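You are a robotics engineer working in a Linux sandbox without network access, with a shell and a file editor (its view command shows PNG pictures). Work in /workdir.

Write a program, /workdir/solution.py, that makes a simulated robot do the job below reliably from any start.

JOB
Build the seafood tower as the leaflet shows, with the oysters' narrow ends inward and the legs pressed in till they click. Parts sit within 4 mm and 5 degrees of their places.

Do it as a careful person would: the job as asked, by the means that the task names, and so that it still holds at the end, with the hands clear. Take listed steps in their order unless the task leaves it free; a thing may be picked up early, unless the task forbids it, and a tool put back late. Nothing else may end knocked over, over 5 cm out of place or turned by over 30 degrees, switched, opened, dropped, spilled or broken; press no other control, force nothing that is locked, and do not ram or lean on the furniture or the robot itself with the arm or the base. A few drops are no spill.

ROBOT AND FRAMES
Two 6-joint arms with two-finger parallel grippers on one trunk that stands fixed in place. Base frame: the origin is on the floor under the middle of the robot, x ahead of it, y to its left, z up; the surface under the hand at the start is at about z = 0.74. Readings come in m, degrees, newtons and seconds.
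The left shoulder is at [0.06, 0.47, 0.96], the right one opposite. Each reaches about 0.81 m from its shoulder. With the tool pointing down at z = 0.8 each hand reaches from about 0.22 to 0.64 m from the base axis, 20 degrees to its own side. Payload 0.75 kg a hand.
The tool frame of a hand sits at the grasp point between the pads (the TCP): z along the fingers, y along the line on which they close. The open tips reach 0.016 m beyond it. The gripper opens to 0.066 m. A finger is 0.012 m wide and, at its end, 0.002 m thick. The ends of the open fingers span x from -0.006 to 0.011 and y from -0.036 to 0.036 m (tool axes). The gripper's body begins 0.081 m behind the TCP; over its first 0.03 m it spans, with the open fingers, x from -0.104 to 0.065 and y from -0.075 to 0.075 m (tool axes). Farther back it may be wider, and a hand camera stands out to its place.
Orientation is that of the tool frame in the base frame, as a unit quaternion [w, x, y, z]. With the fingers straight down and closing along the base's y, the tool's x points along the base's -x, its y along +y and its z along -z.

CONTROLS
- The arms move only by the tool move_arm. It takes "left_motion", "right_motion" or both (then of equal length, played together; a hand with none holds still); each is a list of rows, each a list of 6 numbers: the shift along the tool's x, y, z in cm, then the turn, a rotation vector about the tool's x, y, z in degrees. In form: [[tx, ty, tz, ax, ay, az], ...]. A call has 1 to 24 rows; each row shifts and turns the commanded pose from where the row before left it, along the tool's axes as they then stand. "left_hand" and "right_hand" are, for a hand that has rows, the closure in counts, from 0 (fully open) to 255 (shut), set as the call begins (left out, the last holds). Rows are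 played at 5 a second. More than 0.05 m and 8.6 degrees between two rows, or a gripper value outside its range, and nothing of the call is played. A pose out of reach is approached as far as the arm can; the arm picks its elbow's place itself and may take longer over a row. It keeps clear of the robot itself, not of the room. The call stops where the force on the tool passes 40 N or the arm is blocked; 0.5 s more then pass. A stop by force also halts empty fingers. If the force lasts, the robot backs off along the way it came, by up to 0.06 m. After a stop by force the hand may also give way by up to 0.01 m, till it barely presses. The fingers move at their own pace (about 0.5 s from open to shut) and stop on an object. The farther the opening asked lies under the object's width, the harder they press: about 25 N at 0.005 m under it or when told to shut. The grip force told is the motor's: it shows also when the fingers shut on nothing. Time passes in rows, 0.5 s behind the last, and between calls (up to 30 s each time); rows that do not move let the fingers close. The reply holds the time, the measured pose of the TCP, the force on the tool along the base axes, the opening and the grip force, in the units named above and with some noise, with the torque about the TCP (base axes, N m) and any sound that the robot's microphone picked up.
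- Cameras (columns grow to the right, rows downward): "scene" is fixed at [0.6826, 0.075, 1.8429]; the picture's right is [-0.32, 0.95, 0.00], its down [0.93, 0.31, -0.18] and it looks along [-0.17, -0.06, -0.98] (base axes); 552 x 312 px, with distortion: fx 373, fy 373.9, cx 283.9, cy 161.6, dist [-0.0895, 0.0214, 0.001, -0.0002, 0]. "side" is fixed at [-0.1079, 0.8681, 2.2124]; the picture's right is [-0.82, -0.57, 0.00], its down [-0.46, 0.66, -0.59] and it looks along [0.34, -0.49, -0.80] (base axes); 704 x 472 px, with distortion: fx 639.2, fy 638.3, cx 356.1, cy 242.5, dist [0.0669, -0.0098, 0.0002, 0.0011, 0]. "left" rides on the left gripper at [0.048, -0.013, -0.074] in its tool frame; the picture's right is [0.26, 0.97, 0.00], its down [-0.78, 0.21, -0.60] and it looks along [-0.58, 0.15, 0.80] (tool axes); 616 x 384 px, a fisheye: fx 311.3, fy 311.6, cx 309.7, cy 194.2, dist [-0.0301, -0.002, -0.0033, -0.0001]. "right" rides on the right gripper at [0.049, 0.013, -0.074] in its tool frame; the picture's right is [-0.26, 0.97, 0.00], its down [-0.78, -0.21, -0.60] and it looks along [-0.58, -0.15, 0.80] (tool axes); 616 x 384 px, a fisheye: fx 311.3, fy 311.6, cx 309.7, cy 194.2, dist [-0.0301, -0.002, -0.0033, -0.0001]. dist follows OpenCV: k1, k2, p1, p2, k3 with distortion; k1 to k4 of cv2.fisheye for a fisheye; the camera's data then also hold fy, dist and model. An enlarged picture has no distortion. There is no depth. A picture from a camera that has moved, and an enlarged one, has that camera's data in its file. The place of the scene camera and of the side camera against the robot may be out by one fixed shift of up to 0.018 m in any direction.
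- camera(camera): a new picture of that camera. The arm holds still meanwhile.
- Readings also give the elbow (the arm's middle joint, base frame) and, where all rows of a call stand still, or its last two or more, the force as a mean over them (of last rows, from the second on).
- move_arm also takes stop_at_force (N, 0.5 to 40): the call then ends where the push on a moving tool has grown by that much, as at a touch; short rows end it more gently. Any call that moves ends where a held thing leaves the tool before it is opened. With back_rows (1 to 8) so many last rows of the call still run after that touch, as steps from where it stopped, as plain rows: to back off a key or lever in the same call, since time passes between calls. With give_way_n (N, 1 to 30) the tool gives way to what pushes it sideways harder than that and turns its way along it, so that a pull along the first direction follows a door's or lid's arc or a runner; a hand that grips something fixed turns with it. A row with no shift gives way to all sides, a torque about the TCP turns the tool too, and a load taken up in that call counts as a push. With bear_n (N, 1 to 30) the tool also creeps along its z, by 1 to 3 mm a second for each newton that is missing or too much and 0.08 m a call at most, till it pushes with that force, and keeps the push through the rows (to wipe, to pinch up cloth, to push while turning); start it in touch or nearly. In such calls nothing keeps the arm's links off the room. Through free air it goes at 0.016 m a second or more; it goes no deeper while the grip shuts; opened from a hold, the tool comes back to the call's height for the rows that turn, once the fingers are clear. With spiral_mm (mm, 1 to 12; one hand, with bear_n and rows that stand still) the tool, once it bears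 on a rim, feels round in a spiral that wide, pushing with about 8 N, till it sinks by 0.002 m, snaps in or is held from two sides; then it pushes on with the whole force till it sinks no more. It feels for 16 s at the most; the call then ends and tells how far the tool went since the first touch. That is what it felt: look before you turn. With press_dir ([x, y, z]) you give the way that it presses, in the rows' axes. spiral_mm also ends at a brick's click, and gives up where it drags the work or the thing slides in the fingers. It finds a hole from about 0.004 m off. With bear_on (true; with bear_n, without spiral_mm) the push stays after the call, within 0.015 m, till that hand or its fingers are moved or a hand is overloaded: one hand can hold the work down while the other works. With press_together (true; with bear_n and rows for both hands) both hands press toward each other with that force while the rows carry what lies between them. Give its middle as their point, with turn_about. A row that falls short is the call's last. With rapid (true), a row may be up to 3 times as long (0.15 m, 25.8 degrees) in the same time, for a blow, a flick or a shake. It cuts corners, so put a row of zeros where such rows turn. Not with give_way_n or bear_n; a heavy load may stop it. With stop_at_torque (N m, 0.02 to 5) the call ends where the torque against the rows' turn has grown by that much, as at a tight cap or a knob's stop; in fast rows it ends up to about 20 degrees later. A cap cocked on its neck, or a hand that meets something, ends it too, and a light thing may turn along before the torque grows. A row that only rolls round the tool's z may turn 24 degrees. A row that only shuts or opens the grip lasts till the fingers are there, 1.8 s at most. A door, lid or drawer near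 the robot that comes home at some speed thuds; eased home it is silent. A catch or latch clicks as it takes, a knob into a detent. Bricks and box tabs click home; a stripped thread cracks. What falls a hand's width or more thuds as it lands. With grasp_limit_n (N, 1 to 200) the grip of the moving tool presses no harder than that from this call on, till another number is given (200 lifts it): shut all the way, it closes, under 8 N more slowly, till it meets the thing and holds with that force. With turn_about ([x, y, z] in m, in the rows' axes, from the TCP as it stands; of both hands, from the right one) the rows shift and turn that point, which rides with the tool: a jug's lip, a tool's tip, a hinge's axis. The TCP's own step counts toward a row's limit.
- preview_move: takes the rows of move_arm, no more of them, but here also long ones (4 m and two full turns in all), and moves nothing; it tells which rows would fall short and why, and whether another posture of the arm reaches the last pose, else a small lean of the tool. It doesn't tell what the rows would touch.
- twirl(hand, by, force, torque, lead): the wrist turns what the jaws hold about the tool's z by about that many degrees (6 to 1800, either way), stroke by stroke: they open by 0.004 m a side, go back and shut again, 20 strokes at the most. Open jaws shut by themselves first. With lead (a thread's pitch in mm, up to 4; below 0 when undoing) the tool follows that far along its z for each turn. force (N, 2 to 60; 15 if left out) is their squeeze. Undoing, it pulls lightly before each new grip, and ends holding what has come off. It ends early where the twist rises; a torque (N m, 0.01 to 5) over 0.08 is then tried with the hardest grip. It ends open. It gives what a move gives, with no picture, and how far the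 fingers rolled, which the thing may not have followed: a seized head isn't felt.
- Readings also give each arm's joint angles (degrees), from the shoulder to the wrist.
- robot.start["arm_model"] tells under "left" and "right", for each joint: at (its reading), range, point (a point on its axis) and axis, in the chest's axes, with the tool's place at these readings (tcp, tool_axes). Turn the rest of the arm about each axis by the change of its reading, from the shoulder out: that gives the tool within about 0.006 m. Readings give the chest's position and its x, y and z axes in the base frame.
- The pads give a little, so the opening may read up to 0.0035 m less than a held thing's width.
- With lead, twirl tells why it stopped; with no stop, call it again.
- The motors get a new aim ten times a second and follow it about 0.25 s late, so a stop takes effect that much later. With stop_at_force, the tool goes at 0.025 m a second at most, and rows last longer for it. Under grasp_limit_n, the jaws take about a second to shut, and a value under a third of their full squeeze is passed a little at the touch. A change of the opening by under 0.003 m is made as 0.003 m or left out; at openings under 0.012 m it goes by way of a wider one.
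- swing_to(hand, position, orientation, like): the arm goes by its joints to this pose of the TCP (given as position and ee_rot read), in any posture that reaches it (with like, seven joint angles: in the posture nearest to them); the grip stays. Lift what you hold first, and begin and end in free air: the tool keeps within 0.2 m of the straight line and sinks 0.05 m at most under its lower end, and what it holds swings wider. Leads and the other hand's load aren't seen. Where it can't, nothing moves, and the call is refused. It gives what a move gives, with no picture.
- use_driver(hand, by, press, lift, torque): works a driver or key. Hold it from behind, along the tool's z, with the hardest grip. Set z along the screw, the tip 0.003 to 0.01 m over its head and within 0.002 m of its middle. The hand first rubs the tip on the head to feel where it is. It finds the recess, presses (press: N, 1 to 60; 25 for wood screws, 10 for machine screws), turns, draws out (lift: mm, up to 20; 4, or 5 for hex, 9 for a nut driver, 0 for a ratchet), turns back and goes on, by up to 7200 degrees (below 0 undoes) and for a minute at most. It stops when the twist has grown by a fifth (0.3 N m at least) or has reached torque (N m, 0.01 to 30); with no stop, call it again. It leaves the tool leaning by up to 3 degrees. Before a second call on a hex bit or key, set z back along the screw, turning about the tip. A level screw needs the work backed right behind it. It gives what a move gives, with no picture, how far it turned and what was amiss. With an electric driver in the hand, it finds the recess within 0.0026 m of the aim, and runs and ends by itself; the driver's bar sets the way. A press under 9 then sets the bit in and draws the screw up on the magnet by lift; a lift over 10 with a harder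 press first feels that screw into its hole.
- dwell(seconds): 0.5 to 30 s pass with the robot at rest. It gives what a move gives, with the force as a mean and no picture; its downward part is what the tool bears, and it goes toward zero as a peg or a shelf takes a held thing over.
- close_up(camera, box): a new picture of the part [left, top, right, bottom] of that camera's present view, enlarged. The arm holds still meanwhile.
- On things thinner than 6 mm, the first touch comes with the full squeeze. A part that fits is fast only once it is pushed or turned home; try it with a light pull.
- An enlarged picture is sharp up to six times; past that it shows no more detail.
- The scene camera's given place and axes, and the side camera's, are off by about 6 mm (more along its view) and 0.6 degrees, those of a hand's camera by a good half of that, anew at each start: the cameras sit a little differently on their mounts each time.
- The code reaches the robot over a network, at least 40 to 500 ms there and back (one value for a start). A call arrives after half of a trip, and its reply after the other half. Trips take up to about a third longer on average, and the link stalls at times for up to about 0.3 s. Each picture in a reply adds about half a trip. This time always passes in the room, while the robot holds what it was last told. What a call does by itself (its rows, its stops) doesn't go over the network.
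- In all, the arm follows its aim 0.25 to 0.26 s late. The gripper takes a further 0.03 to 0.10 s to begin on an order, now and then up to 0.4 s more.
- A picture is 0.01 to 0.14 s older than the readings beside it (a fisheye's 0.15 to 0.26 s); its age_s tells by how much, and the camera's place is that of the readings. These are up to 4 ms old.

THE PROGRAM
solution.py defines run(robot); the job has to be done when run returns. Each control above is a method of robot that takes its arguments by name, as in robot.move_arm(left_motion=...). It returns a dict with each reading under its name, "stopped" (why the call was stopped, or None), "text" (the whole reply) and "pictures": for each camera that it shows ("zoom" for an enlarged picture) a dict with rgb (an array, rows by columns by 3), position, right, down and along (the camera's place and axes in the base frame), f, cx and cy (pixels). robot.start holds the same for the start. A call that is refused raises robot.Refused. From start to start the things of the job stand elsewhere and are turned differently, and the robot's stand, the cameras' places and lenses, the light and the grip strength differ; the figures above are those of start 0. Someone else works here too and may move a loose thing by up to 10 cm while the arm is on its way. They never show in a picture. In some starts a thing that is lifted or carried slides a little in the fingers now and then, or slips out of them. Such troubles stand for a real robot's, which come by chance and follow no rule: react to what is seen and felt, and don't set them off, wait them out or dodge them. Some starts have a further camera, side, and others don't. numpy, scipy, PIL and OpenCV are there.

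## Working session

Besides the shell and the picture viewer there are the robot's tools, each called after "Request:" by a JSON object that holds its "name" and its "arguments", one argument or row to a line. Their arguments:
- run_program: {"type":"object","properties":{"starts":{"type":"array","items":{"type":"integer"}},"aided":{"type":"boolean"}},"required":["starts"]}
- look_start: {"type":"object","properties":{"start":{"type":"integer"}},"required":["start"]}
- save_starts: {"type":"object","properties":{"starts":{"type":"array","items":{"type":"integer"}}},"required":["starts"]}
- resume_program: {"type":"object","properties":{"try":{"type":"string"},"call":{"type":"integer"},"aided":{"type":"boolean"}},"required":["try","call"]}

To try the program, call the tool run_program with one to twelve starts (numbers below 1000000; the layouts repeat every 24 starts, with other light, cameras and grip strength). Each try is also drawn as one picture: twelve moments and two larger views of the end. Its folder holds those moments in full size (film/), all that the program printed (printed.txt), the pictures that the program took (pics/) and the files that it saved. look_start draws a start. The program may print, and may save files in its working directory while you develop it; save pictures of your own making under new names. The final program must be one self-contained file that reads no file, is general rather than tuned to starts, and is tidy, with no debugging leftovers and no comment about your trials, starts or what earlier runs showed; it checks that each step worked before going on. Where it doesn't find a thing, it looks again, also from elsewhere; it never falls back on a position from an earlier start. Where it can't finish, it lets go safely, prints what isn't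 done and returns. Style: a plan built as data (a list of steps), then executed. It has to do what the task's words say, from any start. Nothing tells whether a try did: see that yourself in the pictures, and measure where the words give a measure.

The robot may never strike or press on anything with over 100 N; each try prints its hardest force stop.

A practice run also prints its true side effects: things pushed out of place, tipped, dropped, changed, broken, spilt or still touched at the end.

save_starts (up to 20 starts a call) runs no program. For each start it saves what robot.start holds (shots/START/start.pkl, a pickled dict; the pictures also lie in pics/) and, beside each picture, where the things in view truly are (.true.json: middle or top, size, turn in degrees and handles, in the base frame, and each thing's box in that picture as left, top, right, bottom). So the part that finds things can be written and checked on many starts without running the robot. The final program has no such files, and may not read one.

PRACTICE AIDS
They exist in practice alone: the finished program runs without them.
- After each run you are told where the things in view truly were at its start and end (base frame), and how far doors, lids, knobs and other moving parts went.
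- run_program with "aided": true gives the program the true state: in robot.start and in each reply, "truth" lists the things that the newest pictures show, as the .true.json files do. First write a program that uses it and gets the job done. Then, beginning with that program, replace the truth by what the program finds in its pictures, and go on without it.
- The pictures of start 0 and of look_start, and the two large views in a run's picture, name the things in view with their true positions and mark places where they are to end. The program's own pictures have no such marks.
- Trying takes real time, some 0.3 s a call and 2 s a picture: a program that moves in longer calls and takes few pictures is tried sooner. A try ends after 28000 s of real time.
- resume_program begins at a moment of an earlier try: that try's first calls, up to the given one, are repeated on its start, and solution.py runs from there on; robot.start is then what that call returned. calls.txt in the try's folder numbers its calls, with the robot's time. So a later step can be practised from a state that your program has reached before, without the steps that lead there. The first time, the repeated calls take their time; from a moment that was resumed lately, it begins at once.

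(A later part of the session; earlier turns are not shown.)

Request:
{"name": "run_program", "arguments": {
  "starts": [26,35,37,47],
  "aided": true
}}

```text
start 26: the program ran to its end; ended at 1917 s after 973 calls; force stops 0; side effects: none; picture: runs/024_start26/film.png
truly, at the start (base frame, m): large ice platter middle [0.429, -0.046, 0.76], turned -87.0 degrees; oyster middle [0.329, 0.347, 0.755], turned 4.0 degrees; oyster middle [0.328, 0.264, 0.755], turned -8.0 degrees; oyster middle [0.327, 0.181, 0.755], turned 2.0 degrees; oyster middle [0.421, 0.346, 0.755], turned -5.0 degrees; oyster middle [0.42, 0.263, 0.755], turned 7.0 degrees; oyster middle [0.419, 0.18, 0.755], turned -4.0 degrees; lemon half middle [0.326, -0.275, 0.755], turned -88.0 degrees; lemon half middle [0.328, -0.341, 0.755], turned -88.0 degrees; lemon half middle [0.331, -0.407, 0.755], turned -88.0 degrees; sauce pot middle [0.333, -0.473, 0.761], turned -88.0 degrees; small ice dish middle [0.498, -0.337, 0.777], turned -88.0 degrees; prawn middle [0.494, 0.366, 0.752], turned -98.0 degrees; mussel middle [0.724, 0.292, 0.749], turned 24.0 degrees; prawn middle [0.5, 0.264, 0.752], turned -6.0 degrees; mussel middle [0.566, 0.261, 0.753], turned 3.0 degrees
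truly, at the end (base frame, m): large ice platter middle [0.429, -0.046, 0.76], turned -87.0 degrees; oyster middle [0.346, -0.002, 0.771], turned 153.0 degrees; oyster middle [0.35, -0.097, 0.771], turned -148.0 degrees; oyster middle [0.435, -0.141, 0.771], turned -87.0 degrees; oyster middle [0.426, 0.047, 0.771], turned 93.0 degrees; oyster middle [0.509, 0.005, 0.771], turned 33.0 degrees; oyster middle [0.514, -0.089, 0.771], turned -27.0 degrees; lemon half middle [0.478, 0.054, 0.771], turned 34.0 degrees; lemon half middle [0.489, -0.141, 0.771], turned -85.0 degrees; lemon half middle [0.317, -0.05, 0.771], turned -174.0 degrees; sauce pot middle [0.43, -0.048, 0.777], turned -85.0 degrees; small ice dish middle [0.44, -0.046, 0.904], turned -87.0 degrees; prawn middle [0.399, -0.002, 0.892], turned 123.0 degrees; mussel middle [0.724, 0.292, 0.749], turned 24.0 degrees; prawn middle [0.406, -0.095, 0.892], turned -118.0 degrees; mussel middle [0.58, 0.263, 0.753], turned 61.0 degrees
lay oyster at 210 degrees on the platter: the left arm stopped in row 7 (left hand): the held thing left the tool; the commanded pose is now the measured one
lay oyster at 210 degrees on the platter: the left arm stopped in row 7 (left hand): the held thing left the tool; the commanded pose is now the measured one
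lay oyster at 150 degrees on the platter: the right arm stopped in row 4 (right hand): the held thing left the tool; the commanded pose is now the measured one
plug leg at 240 degrees on the platter: the leg did not go into its socket
mount small dish at 0 degrees on the platter: the right arm stopped in row 5 (right hand): the held thing left the tool; the commanded pose is now the measured one
lay prawn at 0 degrees on the small dish: the right arm would meet the robot's body
lay prawn at 240 degrees on the small dish: the prawn was not where it had been
lay mussel at 300 degrees on the small dish: the left arm stopped in row 7 (left hand): the held thing left the tool; the commanded pose is now the measured one
stopping: gave up on: lay mussel at 300 degrees on the small dish
not done: 4 lay mussel at 300 degrees on the small dish

start 35: the program ran to its end; ended at 1581 s after 757 calls; force stops 0; side effects: none; picture: runs/024_start35/film.png
truly, at the start (base frame, m): large ice platter middle [0.448, -0.15, 0.76], turned -90.0 degrees; oyster middle [0.323, 0.26, 0.755], turned -162.0 degrees; oyster middle [0.341, 0.165, 0.755], turned -7.0 degrees; oyster middle [0.341, 0.082, 0.755], turned 3.0 degrees; oyster middle [0.433, 0.248, 0.755], turned -4.0 degrees; oyster middle [0.433, 0.165, 0.755], turned 8.0 degrees; oyster middle [0.433, 0.082, 0.755], turned -3.0 degrees; lemon half middle [0.335, -0.372, 0.755], turned -90.0 degrees; lemon half middle [0.335, -0.438, 0.755], turned -90.0 degrees; lemon half middle [0.359, -0.498, 0.755], turned 95.0 degrees; sauce pot middle [0.364, -0.573, 0.761], turned 86.0 degrees; small ice dish middle [0.505, -0.44, 0.777], turned -90.0 degrees; prawn middle [0.513, 0.25, 0.752], turned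 6.0 degrees; mussel middle [0.583, 0.08, 0.753], turned 139.0 degrees; prawn middle [0.513, 0.167, 0.752], turned -5.0 degrees; mussel middle [0.697, 0.119, 0.749], turned 173.0 degrees
truly, at the end (base frame, m): large ice platter middle [0.448, -0.15, 0.76], turned -90.0 degrees; oyster middle [0.368, -0.102, 0.771], turned 150.0 degrees; oyster middle [0.367, -0.197, 0.771], turned -150.0 degrees; oyster middle [0.448, -0.245, 0.771], turned -91.0 degrees; oyster middle [0.448, -0.057, 0.771], turned 89.0 degrees; oyster middle [0.532, -0.103, 0.771], turned 31.0 degrees; oyster middle [0.531, -0.196, 0.771], turned -29.0 degrees; lemon half middle [0.503, -0.052, 0.771], turned 180.0 degrees; lemon half middle [0.504, -0.246, 0.771], turned -135.0 degrees; lemon half middle [0.335, -0.149, 0.771], turned 5.0 degrees; sauce pot middle [0.448, -0.15, 0.777], turned 86.0 degrees; small ice dish middle [0.459, -0.15, 0.904], turned -90.0 degrees; prawn middle [0.419, -0.104, 0.892], turned 120.0 degrees; mussel middle [0.473, -0.193, 0.892], turned -60.0 degrees; prawn middle [0.422, -0.197, 0.892], turned -121.0 degrees; mussel middle [0.471, -0.107, 0.892], turned 60.0 degrees
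lay mussel at 300 degrees on the small dish: the fingers did not get round the mussel
lay mussel at 300 degrees on the small dish: the fingers did not get round the mussel
lay mussel at 300 degrees on the small dish: the fingers did not get round the mussel
lay mussel at 300 degrees on the small dish: the fingers did not get round the mussel
lay mussel at 300 degrees on the small dish: the fingers did not get round the mussel
lay mussel at 180 degrees on the small dish: the fingers did not get round the mussel
lay mussel at 180 degrees on the small dish: the mussel was not where it had been

start 37: the program ran to its end; ended at 1615 s after 740 calls; force stops 0; side effects: none; picture: runs/024_start37/film.png
truly, at the start (base frame, m): large ice platter middle [0.457, -0.107, 0.76], turned -176.0 degrees; oyster middle [0.382, 0.301, 0.755], turned 6.0 degrees; oyster middle [0.383, 0.218, 0.755], turned -6.0 degrees; oyster middle [0.385, 0.135, 0.755], turned 4.0 degrees; oyster middle [0.474, 0.302, 0.755], turned -3.0 degrees; oyster middle [0.475, 0.219, 0.755], turned 9.0 degrees; oyster middle [0.477, 0.136, 0.755], turned -2.0 degrees; lemon half middle [0.385, -0.322, 0.755], turned -90.0 degrees; lemon half middle [0.385, -0.388, 0.755], turned -90.0 degrees; lemon half middle [0.385, -0.454, 0.755], turned -90.0 degrees; sauce pot middle [0.385, -0.52, 0.761], turned -90.0 degrees; small ice dish middle [0.555, -0.39, 0.777], turned -90.0 degrees; prawn middle [0.553, 0.306, 0.752], turned 7.0 degrees; mussel middle [0.733, 0.227, 0.749], turned -147.0 degrees; prawn middle [0.555, 0.223, 0.752], turned -4.0 degrees; mussel middle [0.728, 0.314, 0.749], turned -16.0 degrees
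truly, at the end (base frame, m): large ice platter middle [0.457, -0.107, 0.76], turned -176.0 degrees; oyster middle [0.362, -0.113, 0.771], turned -175.0 degrees; oyster middle [0.415, -0.191, 0.771], turned -116.0 degrees; oyster middle [0.508, -0.185, 0.771], turned -56.0 degrees; oyster middle [0.404, -0.026, 0.771], turned 127.0 degrees; oyster middle [0.5, -0.023, 0.771], turned 65.0 degrees; oyster middle [0.554, -0.101, 0.771], turned 5.0 degrees; lemon half middle [0.45, 0.006, 0.771], turned 49.0 degrees; lemon half middle [0.559, -0.155, 0.771], turned 123.0 degrees; lemon half middle [0.364, -0.168, 0.771], turned -146.0 degrees; sauce pot middle [0.457, -0.105, 0.777], turned -86.0 degrees; small ice dish middle [0.466, -0.1, 0.904], turned -56.0 degrees; prawn middle [0.327, 0.053, 0.748], turned 76.0 degrees; mussel middle [0.733, 0.227, 0.749], turned -147.0 degrees; prawn middle [0.463, -0.158, 0.892], turned -87.0 degrees; mussel middle [0.728, 0.314, 0.749], turned -16.0 degrees
plug leg at 0 degrees on the platter: the leg did not go into its socket
lay prawn at 0 degrees on the small dish: the fingers did not get round the prawn
lay prawn at 120 degrees on the small dish: the small dish did not show where it should
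lay prawn at 120 degrees on the small dish: the small dish did not show where it should
lay prawn at 120 degrees on the small dish: the small dish did not show where it should
lay prawn at 120 degrees on the small dish: the small dish did not show where it should
lay prawn at 120 degrees on the small dish: the small dish did not show where it should
lay prawn at 120 degrees on the small dish: the small dish did not show where it should
lay prawn at 120 degrees on the small dish: the small dish did not show where it should
lay prawn at 120 degrees on the small dish: the small dish did not show where it should
lay prawn at 120 degrees on the small dish: the small dish did not show where it should
stopping: gave up on: lay prawn at 120 degrees on the small dish
not done: 6 lay prawn at 120 degrees on the small dish

start 47: the program ran to its end; ended at 1140 s after 498 calls; force stops 0; side effects: none; picture: runs/024_start47/film.png
truly, at the start (base frame, m): large ice platter middle [0.509, -0.053, 0.76], turned -91.0 degrees; oyster middle [0.426, 0.357, 0.755], turned 4.0 degrees; oyster middle [0.425, 0.274, 0.755], turned -8.0 degrees; oyster middle [0.412, 0.17, 0.755], turned 123.0 degrees; oyster middle [0.518, 0.356, 0.755], turned -5.0 degrees; oyster middle [0.517, 0.273, 0.755], turned 7.0 degrees; oyster middle [0.516, 0.19, 0.755], turned -4.0 degrees; lemon half middle [0.426, -0.27, 0.755], turned -91.0 degrees; lemon half middle [0.425, -0.336, 0.755], turned -91.0 degrees; lemon half middle [0.424, -0.402, 0.755], turned -91.0 degrees; sauce pot middle [0.423, -0.468, 0.761], turned -91.0 degrees; small ice dish middle [0.594, -0.341, 0.777], turned -91.0 degrees; prawn middle [0.598, 0.357, 0.752], turned 5.0 degrees; mussel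 middle [0.751, 0.265, 0.749], turned -86.0 degrees; prawn middle [0.597, 0.274, 0.752], turned -6.0 degrees; mussel middle [0.67, 0.37, 0.753], turned -7.0 degrees
truly, at the end (base frame, m): large ice platter middle [0.509, -0.053, 0.76], turned -91.0 degrees; oyster middle [0.429, -0.003, 0.771], turned 150.0 degrees; oyster middle [0.426, -0.099, 0.771], turned -151.0 degrees; oyster middle [0.507, -0.148, 0.771], turned -91.0 degrees; oyster middle [0.512, 0.041, 0.771], turned 88.0 degrees; oyster middle [0.591, -0.008, 0.771], turned 29.0 degrees; oyster middle [0.59, -0.102, 0.771], turned -30.0 degrees; lemon half middle [0.564, 0.042, 0.772], turned -4.0 degrees; lemon half middle [0.562, -0.151, 0.771], turned -92.0 degrees; lemon half middle [0.397, -0.05, 0.771], turned -2.0 degrees; sauce pot middle [0.509, -0.052, 0.777], turned -92.0 degrees; small ice dish middle [0.594, -0.341, 0.777], turned -91.0 degrees; prawn middle [0.598, 0.357, 0.752], turned 5.0 degrees; mussel middle [0.751, 0.265, 0.749], turned -86.0 degrees; prawn middle [0.597, 0.274, 0.752], turned -6.0 degrees; mussel middle [0.67, 0.37, 0.753], turned -7.0 degrees
lay oyster at 270 degrees on the platter: the oyster was not where it had been
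lay lemon half at 60 degrees on the platter: the lemon half was not where it had been
lay lemon half at 60 degrees on the platter: the platter did not show where it should
lay lemon half at 60 degrees on the platter: the platter did not show where it should
plug leg at 0 degrees on the platter: the platter did not show where it should
plug leg at 0 degrees on the platter: the platter did not show where it should
plug leg at 0 degrees on the platter: the platter did not show where it should
plug leg at 0 degrees on the platter: the platter did not show where it should
plug leg at 0 degrees on the platter: the platter did not show where it should
plug leg at 0 degrees on the platter: the platter did not show where it should
plug leg at 0 degrees on the platter: the platter did not show where it should
plug leg at 0 degrees on the platter: the platter did not show where it should
plug leg at 0 degrees on the platter: the platter did not show where it should
plug leg at 0 degrees on the platter: the platter did not show where it should
plug leg at 0 degrees on the platter: the platter did not show where it should
plug leg at 0 degrees on the platter: the platter did not show where it should
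stopping: gave up on: plug leg at 0 degrees on the platter
not done: 13 plug leg at 0 degrees on the platter
```

```bash
cd /workdir/dev; cat /workdir/runs/024_start26/printed.txt | head -3; python - <<'P'
import pickle
L=pickle.load(open('/workdir/runs/024_start26/log.pkl','rb'))
o=[o for n,k,o in L if n=='camera'][-1]; print(o.keys(), len(o.get('truth',[])))
P
```

```text
lay oyster at 210 degrees on the platter: the left arm stopped in row 7 (left hand): the held thing left the tool; the commanded pose is now the measured one
lay oyster at 210 degrees on the platter: the left arm stopped in row 7 (left hand): the held thing left the tool; the commanded pose is now the measured one
lay oyster at 150 degrees on the platter: the right arm stopped in row 4 (right hand): the held thing left the tool; the commanded pose is now the measured one
dict_keys(['stopped', 'text', 'taken', 'truth', 'pictures']) 16
```

```bash
cd /workdir/dev; ls; wc -l src/*.py; ls /workdir; ls /workdir/tries 2>/dev/null | tail
```

```text
build.sh
cal0.pkl
calfit.py
cl.py
ed.py
kin.py
lib.py
m_band.py
m_band2.py
m_dish.py
m_finger.py
m_grip.py
m_leaf.py
m_leg.py
m_look.py
m_oyster.py
m_plat.py
m_small.py
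m_step.py
m_stiff.py
mk.py
nv.py
oyster.pkl
plot.py
pnp0.py
sag.py
seq.py
sheet.py
src
t1.py
t2.py
t3.py
t_a.py
t_cand.py
t_lem.py
t_mus.py
t_plan.py
t_spot.py
t_start.py
tri.py
truths.py
vis0.py
x_base.py
x_kin.py
   168 src/p1_core.py
   306 src/p2_fit.py
    91 src/p3_models.py
   196 src/p4_arm.py
   169 src/p5_room.py
   337 src/p6_job.py
   370 src/p7_job.py
    75 src/rec.py
     8 src/x_a.py
     1 src/x_all.py
    25 src/x_b.py
    27 src/x_leg.py
    41 src/x_leg2.py
    16 src/x_leg3.py
    33 src/x_leg4.py
    49 src/x_leg5.py
    14 src/x_n.py
     1 src/x_top.py
    27 src/x_views.py
  1954 total
dev
pics
runs
shots
solution.py
start0
viz
```

```bash
cd /workdir/dev/src; cat p1_core.py p2_fit.py
```

```text
"""Builds the seafood tower of the leaflet with two soft-jointed arms and their hand cameras."""
import copy
from functools import cache, cached_property

import cv2
import numpy as np
from scipy.interpolate import CubicSpline
from scipy.optimize import least_squares
from scipy.spatial.transform import Rotation

MM = 0.001
DEG = np.pi / 180
HANDS = ("left", "right")
UP = np.array([0.0, 0.0, 1.0])


class Trouble(Exception):
    """A step went wrong in a way that looking again may mend."""


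class Cramped(Trouble):
    """A move came too near the robot's own body."""


# ---------------------------------------------------------------- geometry

def spin(vector):
    return cv2.Rodrigues(np.asarray(vector, float))[0]


def turn_of(rotation):
    return Rotation.from_matrix(rotation).as_rotvec()


def rot_x(angle):
    return spin([angle, 0, 0])


def rot_y(angle):
    return spin([0, angle, 0])


def rot_z(angle):
    return spin([0, 0, angle])


def pose(position=(0, 0, 0), rotation=np.eye(3)):
    matrix = np.eye(4)
    matrix[:3, :3], matrix[:3, 3] = rotation, position
    return matrix


def flat(x, y, z, yaw=0.0):
    return pose((x, y, z), rot_z(yaw))


def inverse(frame):
    return pose(-frame[:3, :3].T @ frame[:3, 3], frame[:3, :3].T)


def carry(frame, points):
    return np.asarray(points) @ frame[:3, :3].T + frame[:3, 3]


def shifted(frame, shift):
    return pose(frame[:3, 3] + shift, frame[:3, :3])


def raised(frame, height):
    return shifted(frame, height * UP)


def yaw_of(frame):
    return np.arctan2(frame[1, 0] - frame[0, 1], frame[0, 0] + frame[1, 1])


def tilt_of(frame):
    return np.arccos(np.clip(frame[2, 2], -1, 1))


def turn_between(a, b):
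    return np.arccos(np.clip(((a[..., :3, :3] * b[..., :3, :3]).sum((-1, -2)) - 1) / 2, -1, 1))


def levelled(frame):
    return flat(*frame[:3, 3], yaw_of(frame))


def apart(a, b):
    return np.linalg.norm(a[:2, 3] - b[:2, 3])


def wrap(angle, period=2 * np.pi):
    return (angle + period / 2) % period - period / 2


def unit(vectors):
    return vectors / (np.linalg.norm(vectors, axis=-1, keepdims=True) + 1e-12)


def downward(heading, pitch=0.0, roll=0.0):
    """Fingers down, then tipped by pitch toward the heading and by roll across it."""
    return rot_z(heading) @ rot_x(roll) @ rot_y(-pitch) @ np.diag([-1.0, 1.0, -1.0])


# ---------------------------------------------------------------- kinematics

UPPER_ARM, FOREARM, HAND_LENGTH = np.hypot(0.3, 0.06), 0.3, 0.1997
ELBOW_OFFSET = np.arctan2(0.06, 0.3)
SHOULDER = {"left": np.array([0.06, 0.47, 0.96]), "right": np.array([0.06, -0.47, 0.96])}
SIDE = {"left": 1, "right": -1}
JOINT_LOW = np.array([-170, -100, 24, -170, 10, -170]) * DEG
JOINT_HIGH = np.array([170, 70, 152, 170, 124, 170]) * DEG
LONGEST_REACH = 0.599


def forward(hand, joints):
    """Tool pose for joint angles (both arms counted in the right arm's senses)."""
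    waist = rot_z(joints[0])
    elbow = SHOULDER[hand] + waist @ rot_y(joints[1] + ELBOW_OFFSET)[:, 2] * UPPER_ARM
    forearm = waist @ rot_y(joints[1] + joints[2])
    tool = forearm @ rot_z(joints[3]) @ rot_y(joints[4]) @ rot_z(joints[5])
    return pose(elbow + forearm[:, 2] * FOREARM + tool[:, 2] * HAND_LENGTH, tool)


def wrist_of(tools):
    return tools[..., :3, 3] - tools[..., :3, 2] * HAND_LENGTH


def joints_for(hand, tools):
    """Joint angles for one or many tool poses; beyond reach the elbow comes out straight."""
    wrist = wrist_of(tools) - SHOULDER[hand]
    cosine = ((wrist ** 2).sum(-1) - UPPER_ARM ** 2 - FOREARM ** 2) / (2 * UPPER_ARM * FOREARM)
    bend = np.arccos(np.clip(cosine, -1, 1))
    waist = np.arctan2(wrist[..., 1], wrist[..., 0])
    lean = (np.arctan2(np.hypot(wrist[..., 0], wrist[..., 1]), wrist[..., 2])
            - np.arctan2(FOREARM * np.sin(bend), UPPER_ARM + FOREARM * np.cos(bend)))
    cw, sw, cf, sf = np.cos(waist), np.sin(waist), np.cos(lean + bend), np.sin(lean + bend)
    back = np.stack([np.stack([cw * cf, sw * cf, -sf], -1), np.stack([-sw, cw, 0 * cw], -1),
                     np.stack([cw * sf, sw * sf, cf], -1)], -2)
    m = back @ tools[..., :3, :3]
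    return np.stack([waist, lean - ELBOW_OFFSET, bend + ELBOW_OFFSET, np.arctan2(m[..., 1, 2], m[..., 0, 2]),
                     np.arccos(np.clip(m[..., 2, 2], -1, 1)), np.arctan2(m[..., 2, 1], -m[..., 2, 0])], -1)


def bearing(hand, point):
    return np.arctan2(point[1] - SHOULDER[hand][1], point[0] - SHOULDER[hand][0])


def eased(count):
    """Parts of a way after each step, for so many steps at full speed and a gentle start and end."""
    speeds = np.minimum(np.minimum(np.arange(count + 2) + 1, np.arange(count + 2)[::-1] + 1), 3)
    return np.cumsum(speeds) / speeds.sum()


def glide(start, end, step):
    """Poses from start to end; the wrist goes straight and the turn is about the vertical."""
    change = end[:3, :3] @ start[:3, :3].T
    swing = yaw_of(change)
    tip = turn_of(rot_z(-swing) @ change)
    length = max(np.linalg.norm(end[:3, 3] - start[:3, 3]), np.linalg.norm(wrist_of(end) - wrist_of(start)))
    length += abs(swing) * HAND_LENGTH * np.hypot(*start[:2, 2])
    poses = []
    for share in eased(int(np.hypot(length / step, np.hypot(swing, np.linalg.norm(tip)) / (7 * DEG))) + 1):
        rotation = rot_z(swing * share) @ spin(tip * share) @ start[:3, :3]
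        wrist = wrist_of(start) * (1 - share) + wrist_of(end) * share
        poses.append(pose(wrist + rotation[:, 2] * HAND_LENGTH, rotation))
    return poses


# ---------------------------------------------------------------- cameras

class View:
    """A picture with its lens, the pose of its camera, and a mask of what is open to view."""

    def __init__(self, picture, balance):
        u, _, vt = np.linalg.svd(np.array([picture["right"], picture["down"], picture["along"]], float).T)
        self.frame = pose(picture["position"], u @ vt)
        self.focal = np.array([picture["f"], picture.get("fy", picture["f"])], float)
        self.centre = np.array([picture["cx"], picture["cy"]], float)
        self.dist, self.fisheye = picture.get("dist"), picture.get("model") == "fisheye"
        self.image = cv2.GaussianBlur((picture["rgb"] * balance).astype(np.float32), (0, 0), 0.7)
        self.clear = np.ones(self.image.shape[:2], np.float32)

    def pixels(self, points):
        """Pixels of points given in the camera's frame."""
        k = self.dist
        if self.fisheye:
            radius = np.hypot(points[..., 0], points[..., 1]) + 1e-12
            angle = np.arctan2(radius, points[..., 2])
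            t = angle * angle
            xy = points[..., :2] * (angle * (1 + t * (k[0] + t * (k[1] + t * (k[2] + t * k[3])))) / radius)[..., None]
        else:
            xy = points[..., :2] / np.maximum(points[..., 2:], 1e-3)
            if k is not None:
                x, y = xy[..., 0], xy[..., 1]
                t = np.minimum(x * x + y * y, 2.0)
                gain = 1 + t * (k[0] + t * (k[1] + t * k[4]))
                xy = np.stack([x * gain + 2 * k[2] * x * y + k[3] * (t + 2 * x * x),
                               y * gain + k[2] * (t + 2 * y * y) + 2 * k[3] * x * y], -1)
        return xy * self.focal + self.centre

    def project(self, points):
        return self.pixels(carry(inverse(self.frame), points))

    def on_plane(self, centre, half, step):
        """The picture as seen from straight above on a level square: colours, mask and the points."""
        line = np.arange(-int(half / step), int(half / step) + 1) * step
        x, y = np.meshgrid(centre[0] + line, centre[1] + line)
        points = np.stack([x, y, np.full_like(x, centre[2])], -1)
        uv = self.project(points)
        blur = 0.4 * step * self.focal[0] / np.linalg.norm(self.frame[:3, 3] - centre)
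        image = cv2.GaussianBlur(self.image, (0, 0), blur) if blur > 0.6 else self.image
        return sample(image, uv), sample(self.clear, uv) > 0.5, points

    def seen_at(self, frame):
        view = copy.copy(self)
        view.frame = frame
        return view

    def without(self, bodies):
        """The same view with these convex bodies (sets of points) masked out."""
        view = copy.copy(self)
        view.clear = self.clear.copy()
        share = np.linspace(0, 1, 12)[None, :, None]
        for body in bodies:
            local = carry(inverse(self.frame), body)
            local = local[local[:, 2] > 3 * MM]
            if len(local) > 2:
                corners = cv2.convexHull((local[:, :2] / local[:, 2:]).astype(np.float32))[:, 0]
                corners = unit(np.c_[corners, np.ones(len(corners))])
                border = (corners[:, None] * (1 - share) + np.roll(corners, -1, 0)[:, None] * share).reshape(-1, 3)
                cv2.fillPoly(view.clear, [np.clip(self.pixels(border), -5000, 5000).round().astype(np.int32)], 0)
        return view


def white_balance(rgb):
    """Gains that make the nearly grey parts of a picture grey."""
    pixels = rgb[::2, ::2].reshape(-1, 3).astype(float)
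    pixels = pixels[(pixels.min(1) > 60) & (pixels.max(1) < 245)]
    gain = np.ones(3)
    for width in (0.25, 0.2, 0.15, 0.1):
        red, yellow = tint(pixels * gain)
        grey = pixels[(np.abs(red) < 0.6 * width) & (np.abs(yellow) < width)]
        if len(grey) > 100:
            gain = np.median(grey.mean(1, keepdims=True) / grey, axis=0)
    return gain


def sample(image, uv):
    uv = uv.astype(np.float32)
    return cv2.remap(image, uv[..., 0], uv[..., 1], cv2.INTER_LINEAR, borderValue=0)


def tint(rgb):
    """How red (against green) and how yellow (against blue) colours are, whatever their brightness."""
    red, green, blue = rgb[..., 0], rgb[..., 1], rgb[..., 2]
    level = (red + green + blue) / 3 + 6
    return (red - green) / level, ((red + green) / 2 - blue) / level


# Colours as ranges of (redness, yellowness).
COLOURS = {
    "any": (-9, 9, -9, 9), "grey": (-0.13, 0.13, -0.2, 0.2), "weed": (-0.45, 0.02, 0.07, 1.2),
    "counter": (-0.8, -0.05, -1.4, -0.2), "meat": (-0.06, 0.2, -0.03, 0.55), "shell": (-0.12, 0.16, -0.2, 0.4),
    "prawn": (0.14, 2, 0.05, 1.3), "mussel": (0.02, 1.1, 0.14, 1.2), "lemon": (-0.1, 0.3, 0.14, 1.6),
    "pith": (-0.12, 0.2, -0.05, 0.7), "sauce": (0.18, 1.2, -0.2, 0.5), "brass": (0.04, 0.9, 0.35, 1.7),
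    "rod": (-0.1, 0.9, 0.15, 1.7), "dull": (-9, 0.3, -9, 0.35),
}
# Edges as (weights of R, G, B for a level that drops outward, colour inside, colour outside, least contrast).
EDGES = {
    "bed": ((0, 0, -1), "weed", "any", 0.2), "rim": ((1, 0, -1), "grey", "counter", 0.15),
    "light": ((0.33, 0.33, 0.33), "shell", "any", 0.12), "dark": ((-0.33, -0.33, -0.33), "any", "any", 0.15),
    "meat": ((0.5, 0.5, 0), "meat", "shell", 0.12), "mantle": ((-0.33, -0.33, -0.33), "shell", "shell", 0.12),
    "prawn": ((1, -0.5, -0.5), "prawn", "any", 0.15), "mussel": ((1, 0.2, -0.8), "mussel", "dull", 0.3),
    "peel": ((0.55, 0.55, -0.8), "lemon", "any", 0.18),
    "pith": ((0, 0, 1), "pith", "lemon", 0.1), "sauce": ((1, -1, 0), "sauce", "any", 0.12),
    "steel": ((0.33, 0.33, 0.33), "grey", "any", 0.12), "lip": ((-0.33, -0.33, -0.33), "any", "grey", 0.12),
    "brass": ((0.7, 0.3, -1), "brass", "any", 0.25), "rod": ((0.7, 0.3, -1), "rod", "any", 0.15),
}


def is_colour(rgb, name):
    red, yellow = tint(rgb)
    low_red, high_red, low_yellow, high_yellow = COLOURS[name]
    return (red > low_red) & (red < high_red) & (yellow > low_yellow) & (yellow < high_yellow)


def is_edge(inner, outer, edge):
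    weights, inner_colour, outer_colour, least = EDGES[edge]
    contrast = (inner - outer) @ np.array(weights, np.float32) / ((inner + outer).mean(-1) / 2 + 10)
    glare = inner_colour in ("lemon", "mussel") and (inner.min(-1) > 170) & (outer.max(-1) < 0.6 * inner.min(-1))
    dark = outer_colour == "dull" and outer.max(-1) < 0.62 * inner.max(-1)
    return (contrast > least) & (is_colour(inner, inner_colour) | glare) & (is_colour(outer, outer_colour) | dark)


# ---------------------------------------------------------------- fitting outlines to pictures

GLOW = 0.8


class Ring:
    """A closed edge that runs anticlockwise. It shows while the camera's outward slope is within limits,
    and no farther off than within."""

    def __init__(self, edge, points, slopes=(-9, 9), within=9):
        self.edge, self.points, self.slopes, self.within = edge, np.asarray(points, float), slopes, within
        self.along = unit(np.roll(self.points, -1, 0) - np.roll(self.points, 1, 0))
        self.out = unit(np.cross(self.along, UP))

    def seen_from(self, eye):
        sight = eye - self.points
        slope = (sight * self.out).sum(1) / np.maximum(sight[:, 2], 1e-6)
        shown = (slope > self.slopes[0]) & (slope < self.slopes[1]) & (np.linalg.norm(eye) < self.within)
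        return self.points[shown], self.along[shown], self.out[shown]


class Tube:
    """A round body along a spine; its edges are its two sides as the camera sees them."""

    def __init__(self, edge, spine, radii):
        self.edge, self.points = edge, np.asarray(spine, float)
        self.radii = np.broadcast_to(radii, len(self.points))[:, None]
        self.along = unit(np.gradient(self.points, axis=0))

    def seen_from(self, eye):
        sight = eye - self.points
        side = np.cross(self.along, sight)
        distance = np.linalg.norm(side, axis=1, keepdims=True)
        shown = distance[:, 0] > np.maximum(0.25 * np.linalg.norm(sight, axis=1), 2 * self.radii[:, 0])
        side, share = unit(side), np.minimum(self.radii / (distance + 1e-9), 1)
        near = np.cross(side, self.along) * share
        out = np.vstack([(near + sign * side * np.sqrt(1 - share ** 2))[shown] for sign in (1, -1)])
        both = np.tile(np.flatnonzero(shown), 2)
        return self.points[both] + out * self.radii[both], self.along[both], out


class Line:
    """A straight edge with the direction that leads out of the body."""

    def __init__(self, edge, start, end, out, count):
        self.edge, self.points = edge, np.linspace(start, end, count)
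        self.along = np.tile(unit(np.subtract(end, start)), (count, 1))
        self.out = np.tile(out, (count, 1))

    def seen_from(self, eye):
        return self.points, self.along, self.out


def oval(x, y, z, length, width=None, taper=0.0, yaw=0.0, count=32):
    """Points of a level egg curve, given in mm; taper widens its front and narrows its back."""
    t = np.arange(count) * 2 * np.pi / count
    curve = np.c_[x + length * np.cos(t), y + (width or length) * np.sin(t) * (1 + taper * np.cos(t)), z + 0 * t]
    return curve @ rot_z(yaw).T * MM


def find_edges(view, outline, frame, reach):
    """Looks across an outline for its edges. Gives points, their edges' pixels, normals, pixels per metre and
    contrasts, and for every point that faces the camera whether it was open to view."""
    local = inverse(view.frame) @ frame
    eye = inverse(local)[:3, 3]
    pieces = [(piece.edge, *piece.seen_from(eye)) for piece in outline]
    kinds = np.concatenate([[edge] * len(points) for edge, points, _, _ in pieces])
    points, along, out = (np.vstack([piece[i] for piece in pieces]) for i in (1, 2, 3))
    if not len(points):
        return points, points[:, :2], points[:, :2], points[:, 0], points[:, 0], []
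    inside = carry(local, points)
    uv = view.pixels(inside)
    tangent = view.pixels(carry(local, points + 1e-4 * along)) - uv
    normal = unit(np.c_[tangent[:, 1], -tangent[:, 0]])
    normal *= np.sign(((view.pixels(carry(local, points + 1e-4 * out)) - uv) * normal).sum(1))[:, None]
    scale = view.focal[0] / np.linalg.norm(inside, axis=1)
    span = np.clip(reach * scale, 2.5, 30)
    steps = np.arange(-np.ceil(span.max()) - 2.5, np.ceil(span.max()) + 2.6, 0.5)
    track = uv[:, None] + normal[:, None] * steps[:, None]
    sideways = 0.8 * unit(tangent)[:, None]
    colours = (sample(view.image, track + sideways) + sample(view.image, track - sideways)) / 2
    clear = sample(view.clear, track) > 0.99
    clear = clear[:, :-10] & clear[:, 10:] & (inside[:, 2:] > 0.01)
    steps, inner, outer = steps[5:-5], colours[:, :-10], colours[:, 10:]
    slope, score = np.zeros((2, *clear.shape))
    for edge in set(kinds):
        rows = kinds == edge
        level = colours[rows] @ np.array(EDGES[edge][0], np.float32)
        slope[rows] = level[:, 3:-7] - level[:, 7:-3]
        brightness = (inner[rows] + outer[rows]).mean(-1) / 2 + 10
        score[rows] = np.sqrt(np.maximum(slope[rows], 0) / brightness) * is_edge(inner[rows], outer[rows], edge)
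    peak = np.zeros_like(clear)
    peak[:, 1:-1] = (slope[:, 1:-1] >= slope[:, :-2]) & (slope[:, 1:-1] > slope[:, 2:])
    score *= clear * peak * (np.abs(steps) <= span[:, None]) * np.exp(-0.6 * (steps / span[:, None]) ** 2)
    rows = np.flatnonzero(score.max(1) > 0)
    best = score[rows].argmax(1)
    before, at, after = slope[rows, best - 1], slope[rows, best], slope[rows, best + 1]
    offset = steps[best] + 0.25 * (before - after) / (before - 2 * at + after - 1e-9)
    inner, outer = inner[rows, best].mean(-1), outer[rows, best].mean(-1)
    return (points[rows], uv[rows] + normal[rows] * offset[:, None], normal[rows], scale[rows],
            (inner - outer) / (inner + outer + 20), clear[:, len(steps) // 2])


class Fit:
    """The pose at which an outline best matches pictures, held near a guess by slack (the likely error
    along and about the guess's axes, at the pivot). A seventh unknown is how far bright things glow over
    their edges. shown is the part of the outline that is open to view, and share the part of that which
    was matched."""

    def __init__(self, views, outline, guess, slack, reach=6 * MM, pivot=np.zeros(3)):
        def moved(change):
            turn = spin(change[3:6])
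            return guess @ pose(change[:3] + pivot - turn @ pivot, turn)

        self.frame, change = guess, np.zeros(7)
        slack = np.r_[np.array(slack[:3]) * MM, np.array(slack[3:]) * DEG, GLOW]
        reaches = [reach]
        while reaches[-1] > 1.3 * MM:
            reaches.append(reaches[-1] * 0.62)
        for reach in reaches + reaches[-1:]:
            found = [(view, *find_edges(view, outline, self.frame, reach)) for view in views]
            scale = np.concatenate([f[4] for f in found])
            width = np.maximum(reach * scale / 2.5, 1.0)

            def misses(change):
                frame = moved(change)
                return np.concatenate([((view.project(carry(frame, points)) - uv) * normal).sum(1) + change[6] * contrast
                                       for view, points, uv, normal, _, contrast, _ in found])

            miss = misses(change)
            slopes = np.stack([(misses(change + 1e-5 * axis) - miss) / 1e-5 for axis in np.eye(7)], 1)
            for _ in range(4):
                weight = 1 / (1 + (miss / width) ** 2) ** 2 / (1.5 * width) ** 2
                certainty = slopes.T @ (slopes * weight[:, None]) + np.diag(slack ** -2)
                step = -np.linalg.solve(certainty, slopes.T @ (weight * miss) + change / slack ** 2)
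                change, miss = change + step, miss + slopes @ step
            self.frame = moved(change)
        self.glow = change[6]  # dev
        self.matched = int((np.abs(miss) < np.maximum(1.2, 0.7 * MM * scale)).sum())
        shown = np.concatenate([f[6] for f in found])
        self.shown, self.share = shown.sum() / max(len(shown), 1), self.matched / max(shown.sum(), 1)

    def good(self, share=0.5, matched=20):
        return self.share >= share and self.matched >= matched


def search(view, outline, centre, half, yaws, step, count):
    """Likely poses of a flat outline whose foot is level with centre: the best few, each with its score."""
    height = np.mean([piece.points[:, 2].mean() for piece in outline])
    image, clear, points = view.on_plane(centre + height * UP, half, step)
    size = len(image)
    margin = int(max(np.abs(piece.points[:, :2]).max() for piece in outline) * 1.5 / step) + 2
    grid = np.stack(np.meshgrid(np.arange(size), np.arange(size)), -1)
    votes = {}
    for sector in range(16):
        across = 1.1 * np.array([np.cos(sector * np.pi / 8), np.sin(sector * np.pi / 8)])
        inner, outer = sample(image, grid - across), sample(image, grid + across)
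        for edge in {piece.edge for piece in outline}:
            shown = (is_edge(inner, outer, edge) & clear).astype(np.uint8)
            votes[edge, sector] = np.pad(cv2.dilate(shown, np.ones((2, 2), np.uint8)), margin)
    best, best_yaw = np.zeros((2, size, size), np.float32)
    for yaw in yaws:
        score = np.zeros((size, size), np.uint16)
        for piece in outline:
            cells = np.round(piece.points @ rot_z(yaw).T / step + 0.5).astype(int) + margin
            sectors = np.round((np.arctan2(piece.out[:, 1], piece.out[:, 0]) + yaw) * 8 / np.pi).astype(int) % 16
            for (column, row, _), sector in zip(cells, sectors):
                score += votes[piece.edge, sector][row:row + size, column:column + size]
        score = cv2.GaussianBlur(score.astype(np.float32), (0, 0), 0.7)
        best_yaw[score > best] = yaw
        best = np.maximum(best, score)
    best /= sum(len(piece.points) for piece in outline)
    found = []
    for _ in range(count):
        row, column = np.unravel_index(best.argmax(), best.shape)
        found.append((best[row, column], flat(*points[row, column, :2], centre[2], best_yaw[row, column])))
        cv2.circle(best, (int(column), int(row)), margin // 3 + 2, 0, -1)
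    return found
```

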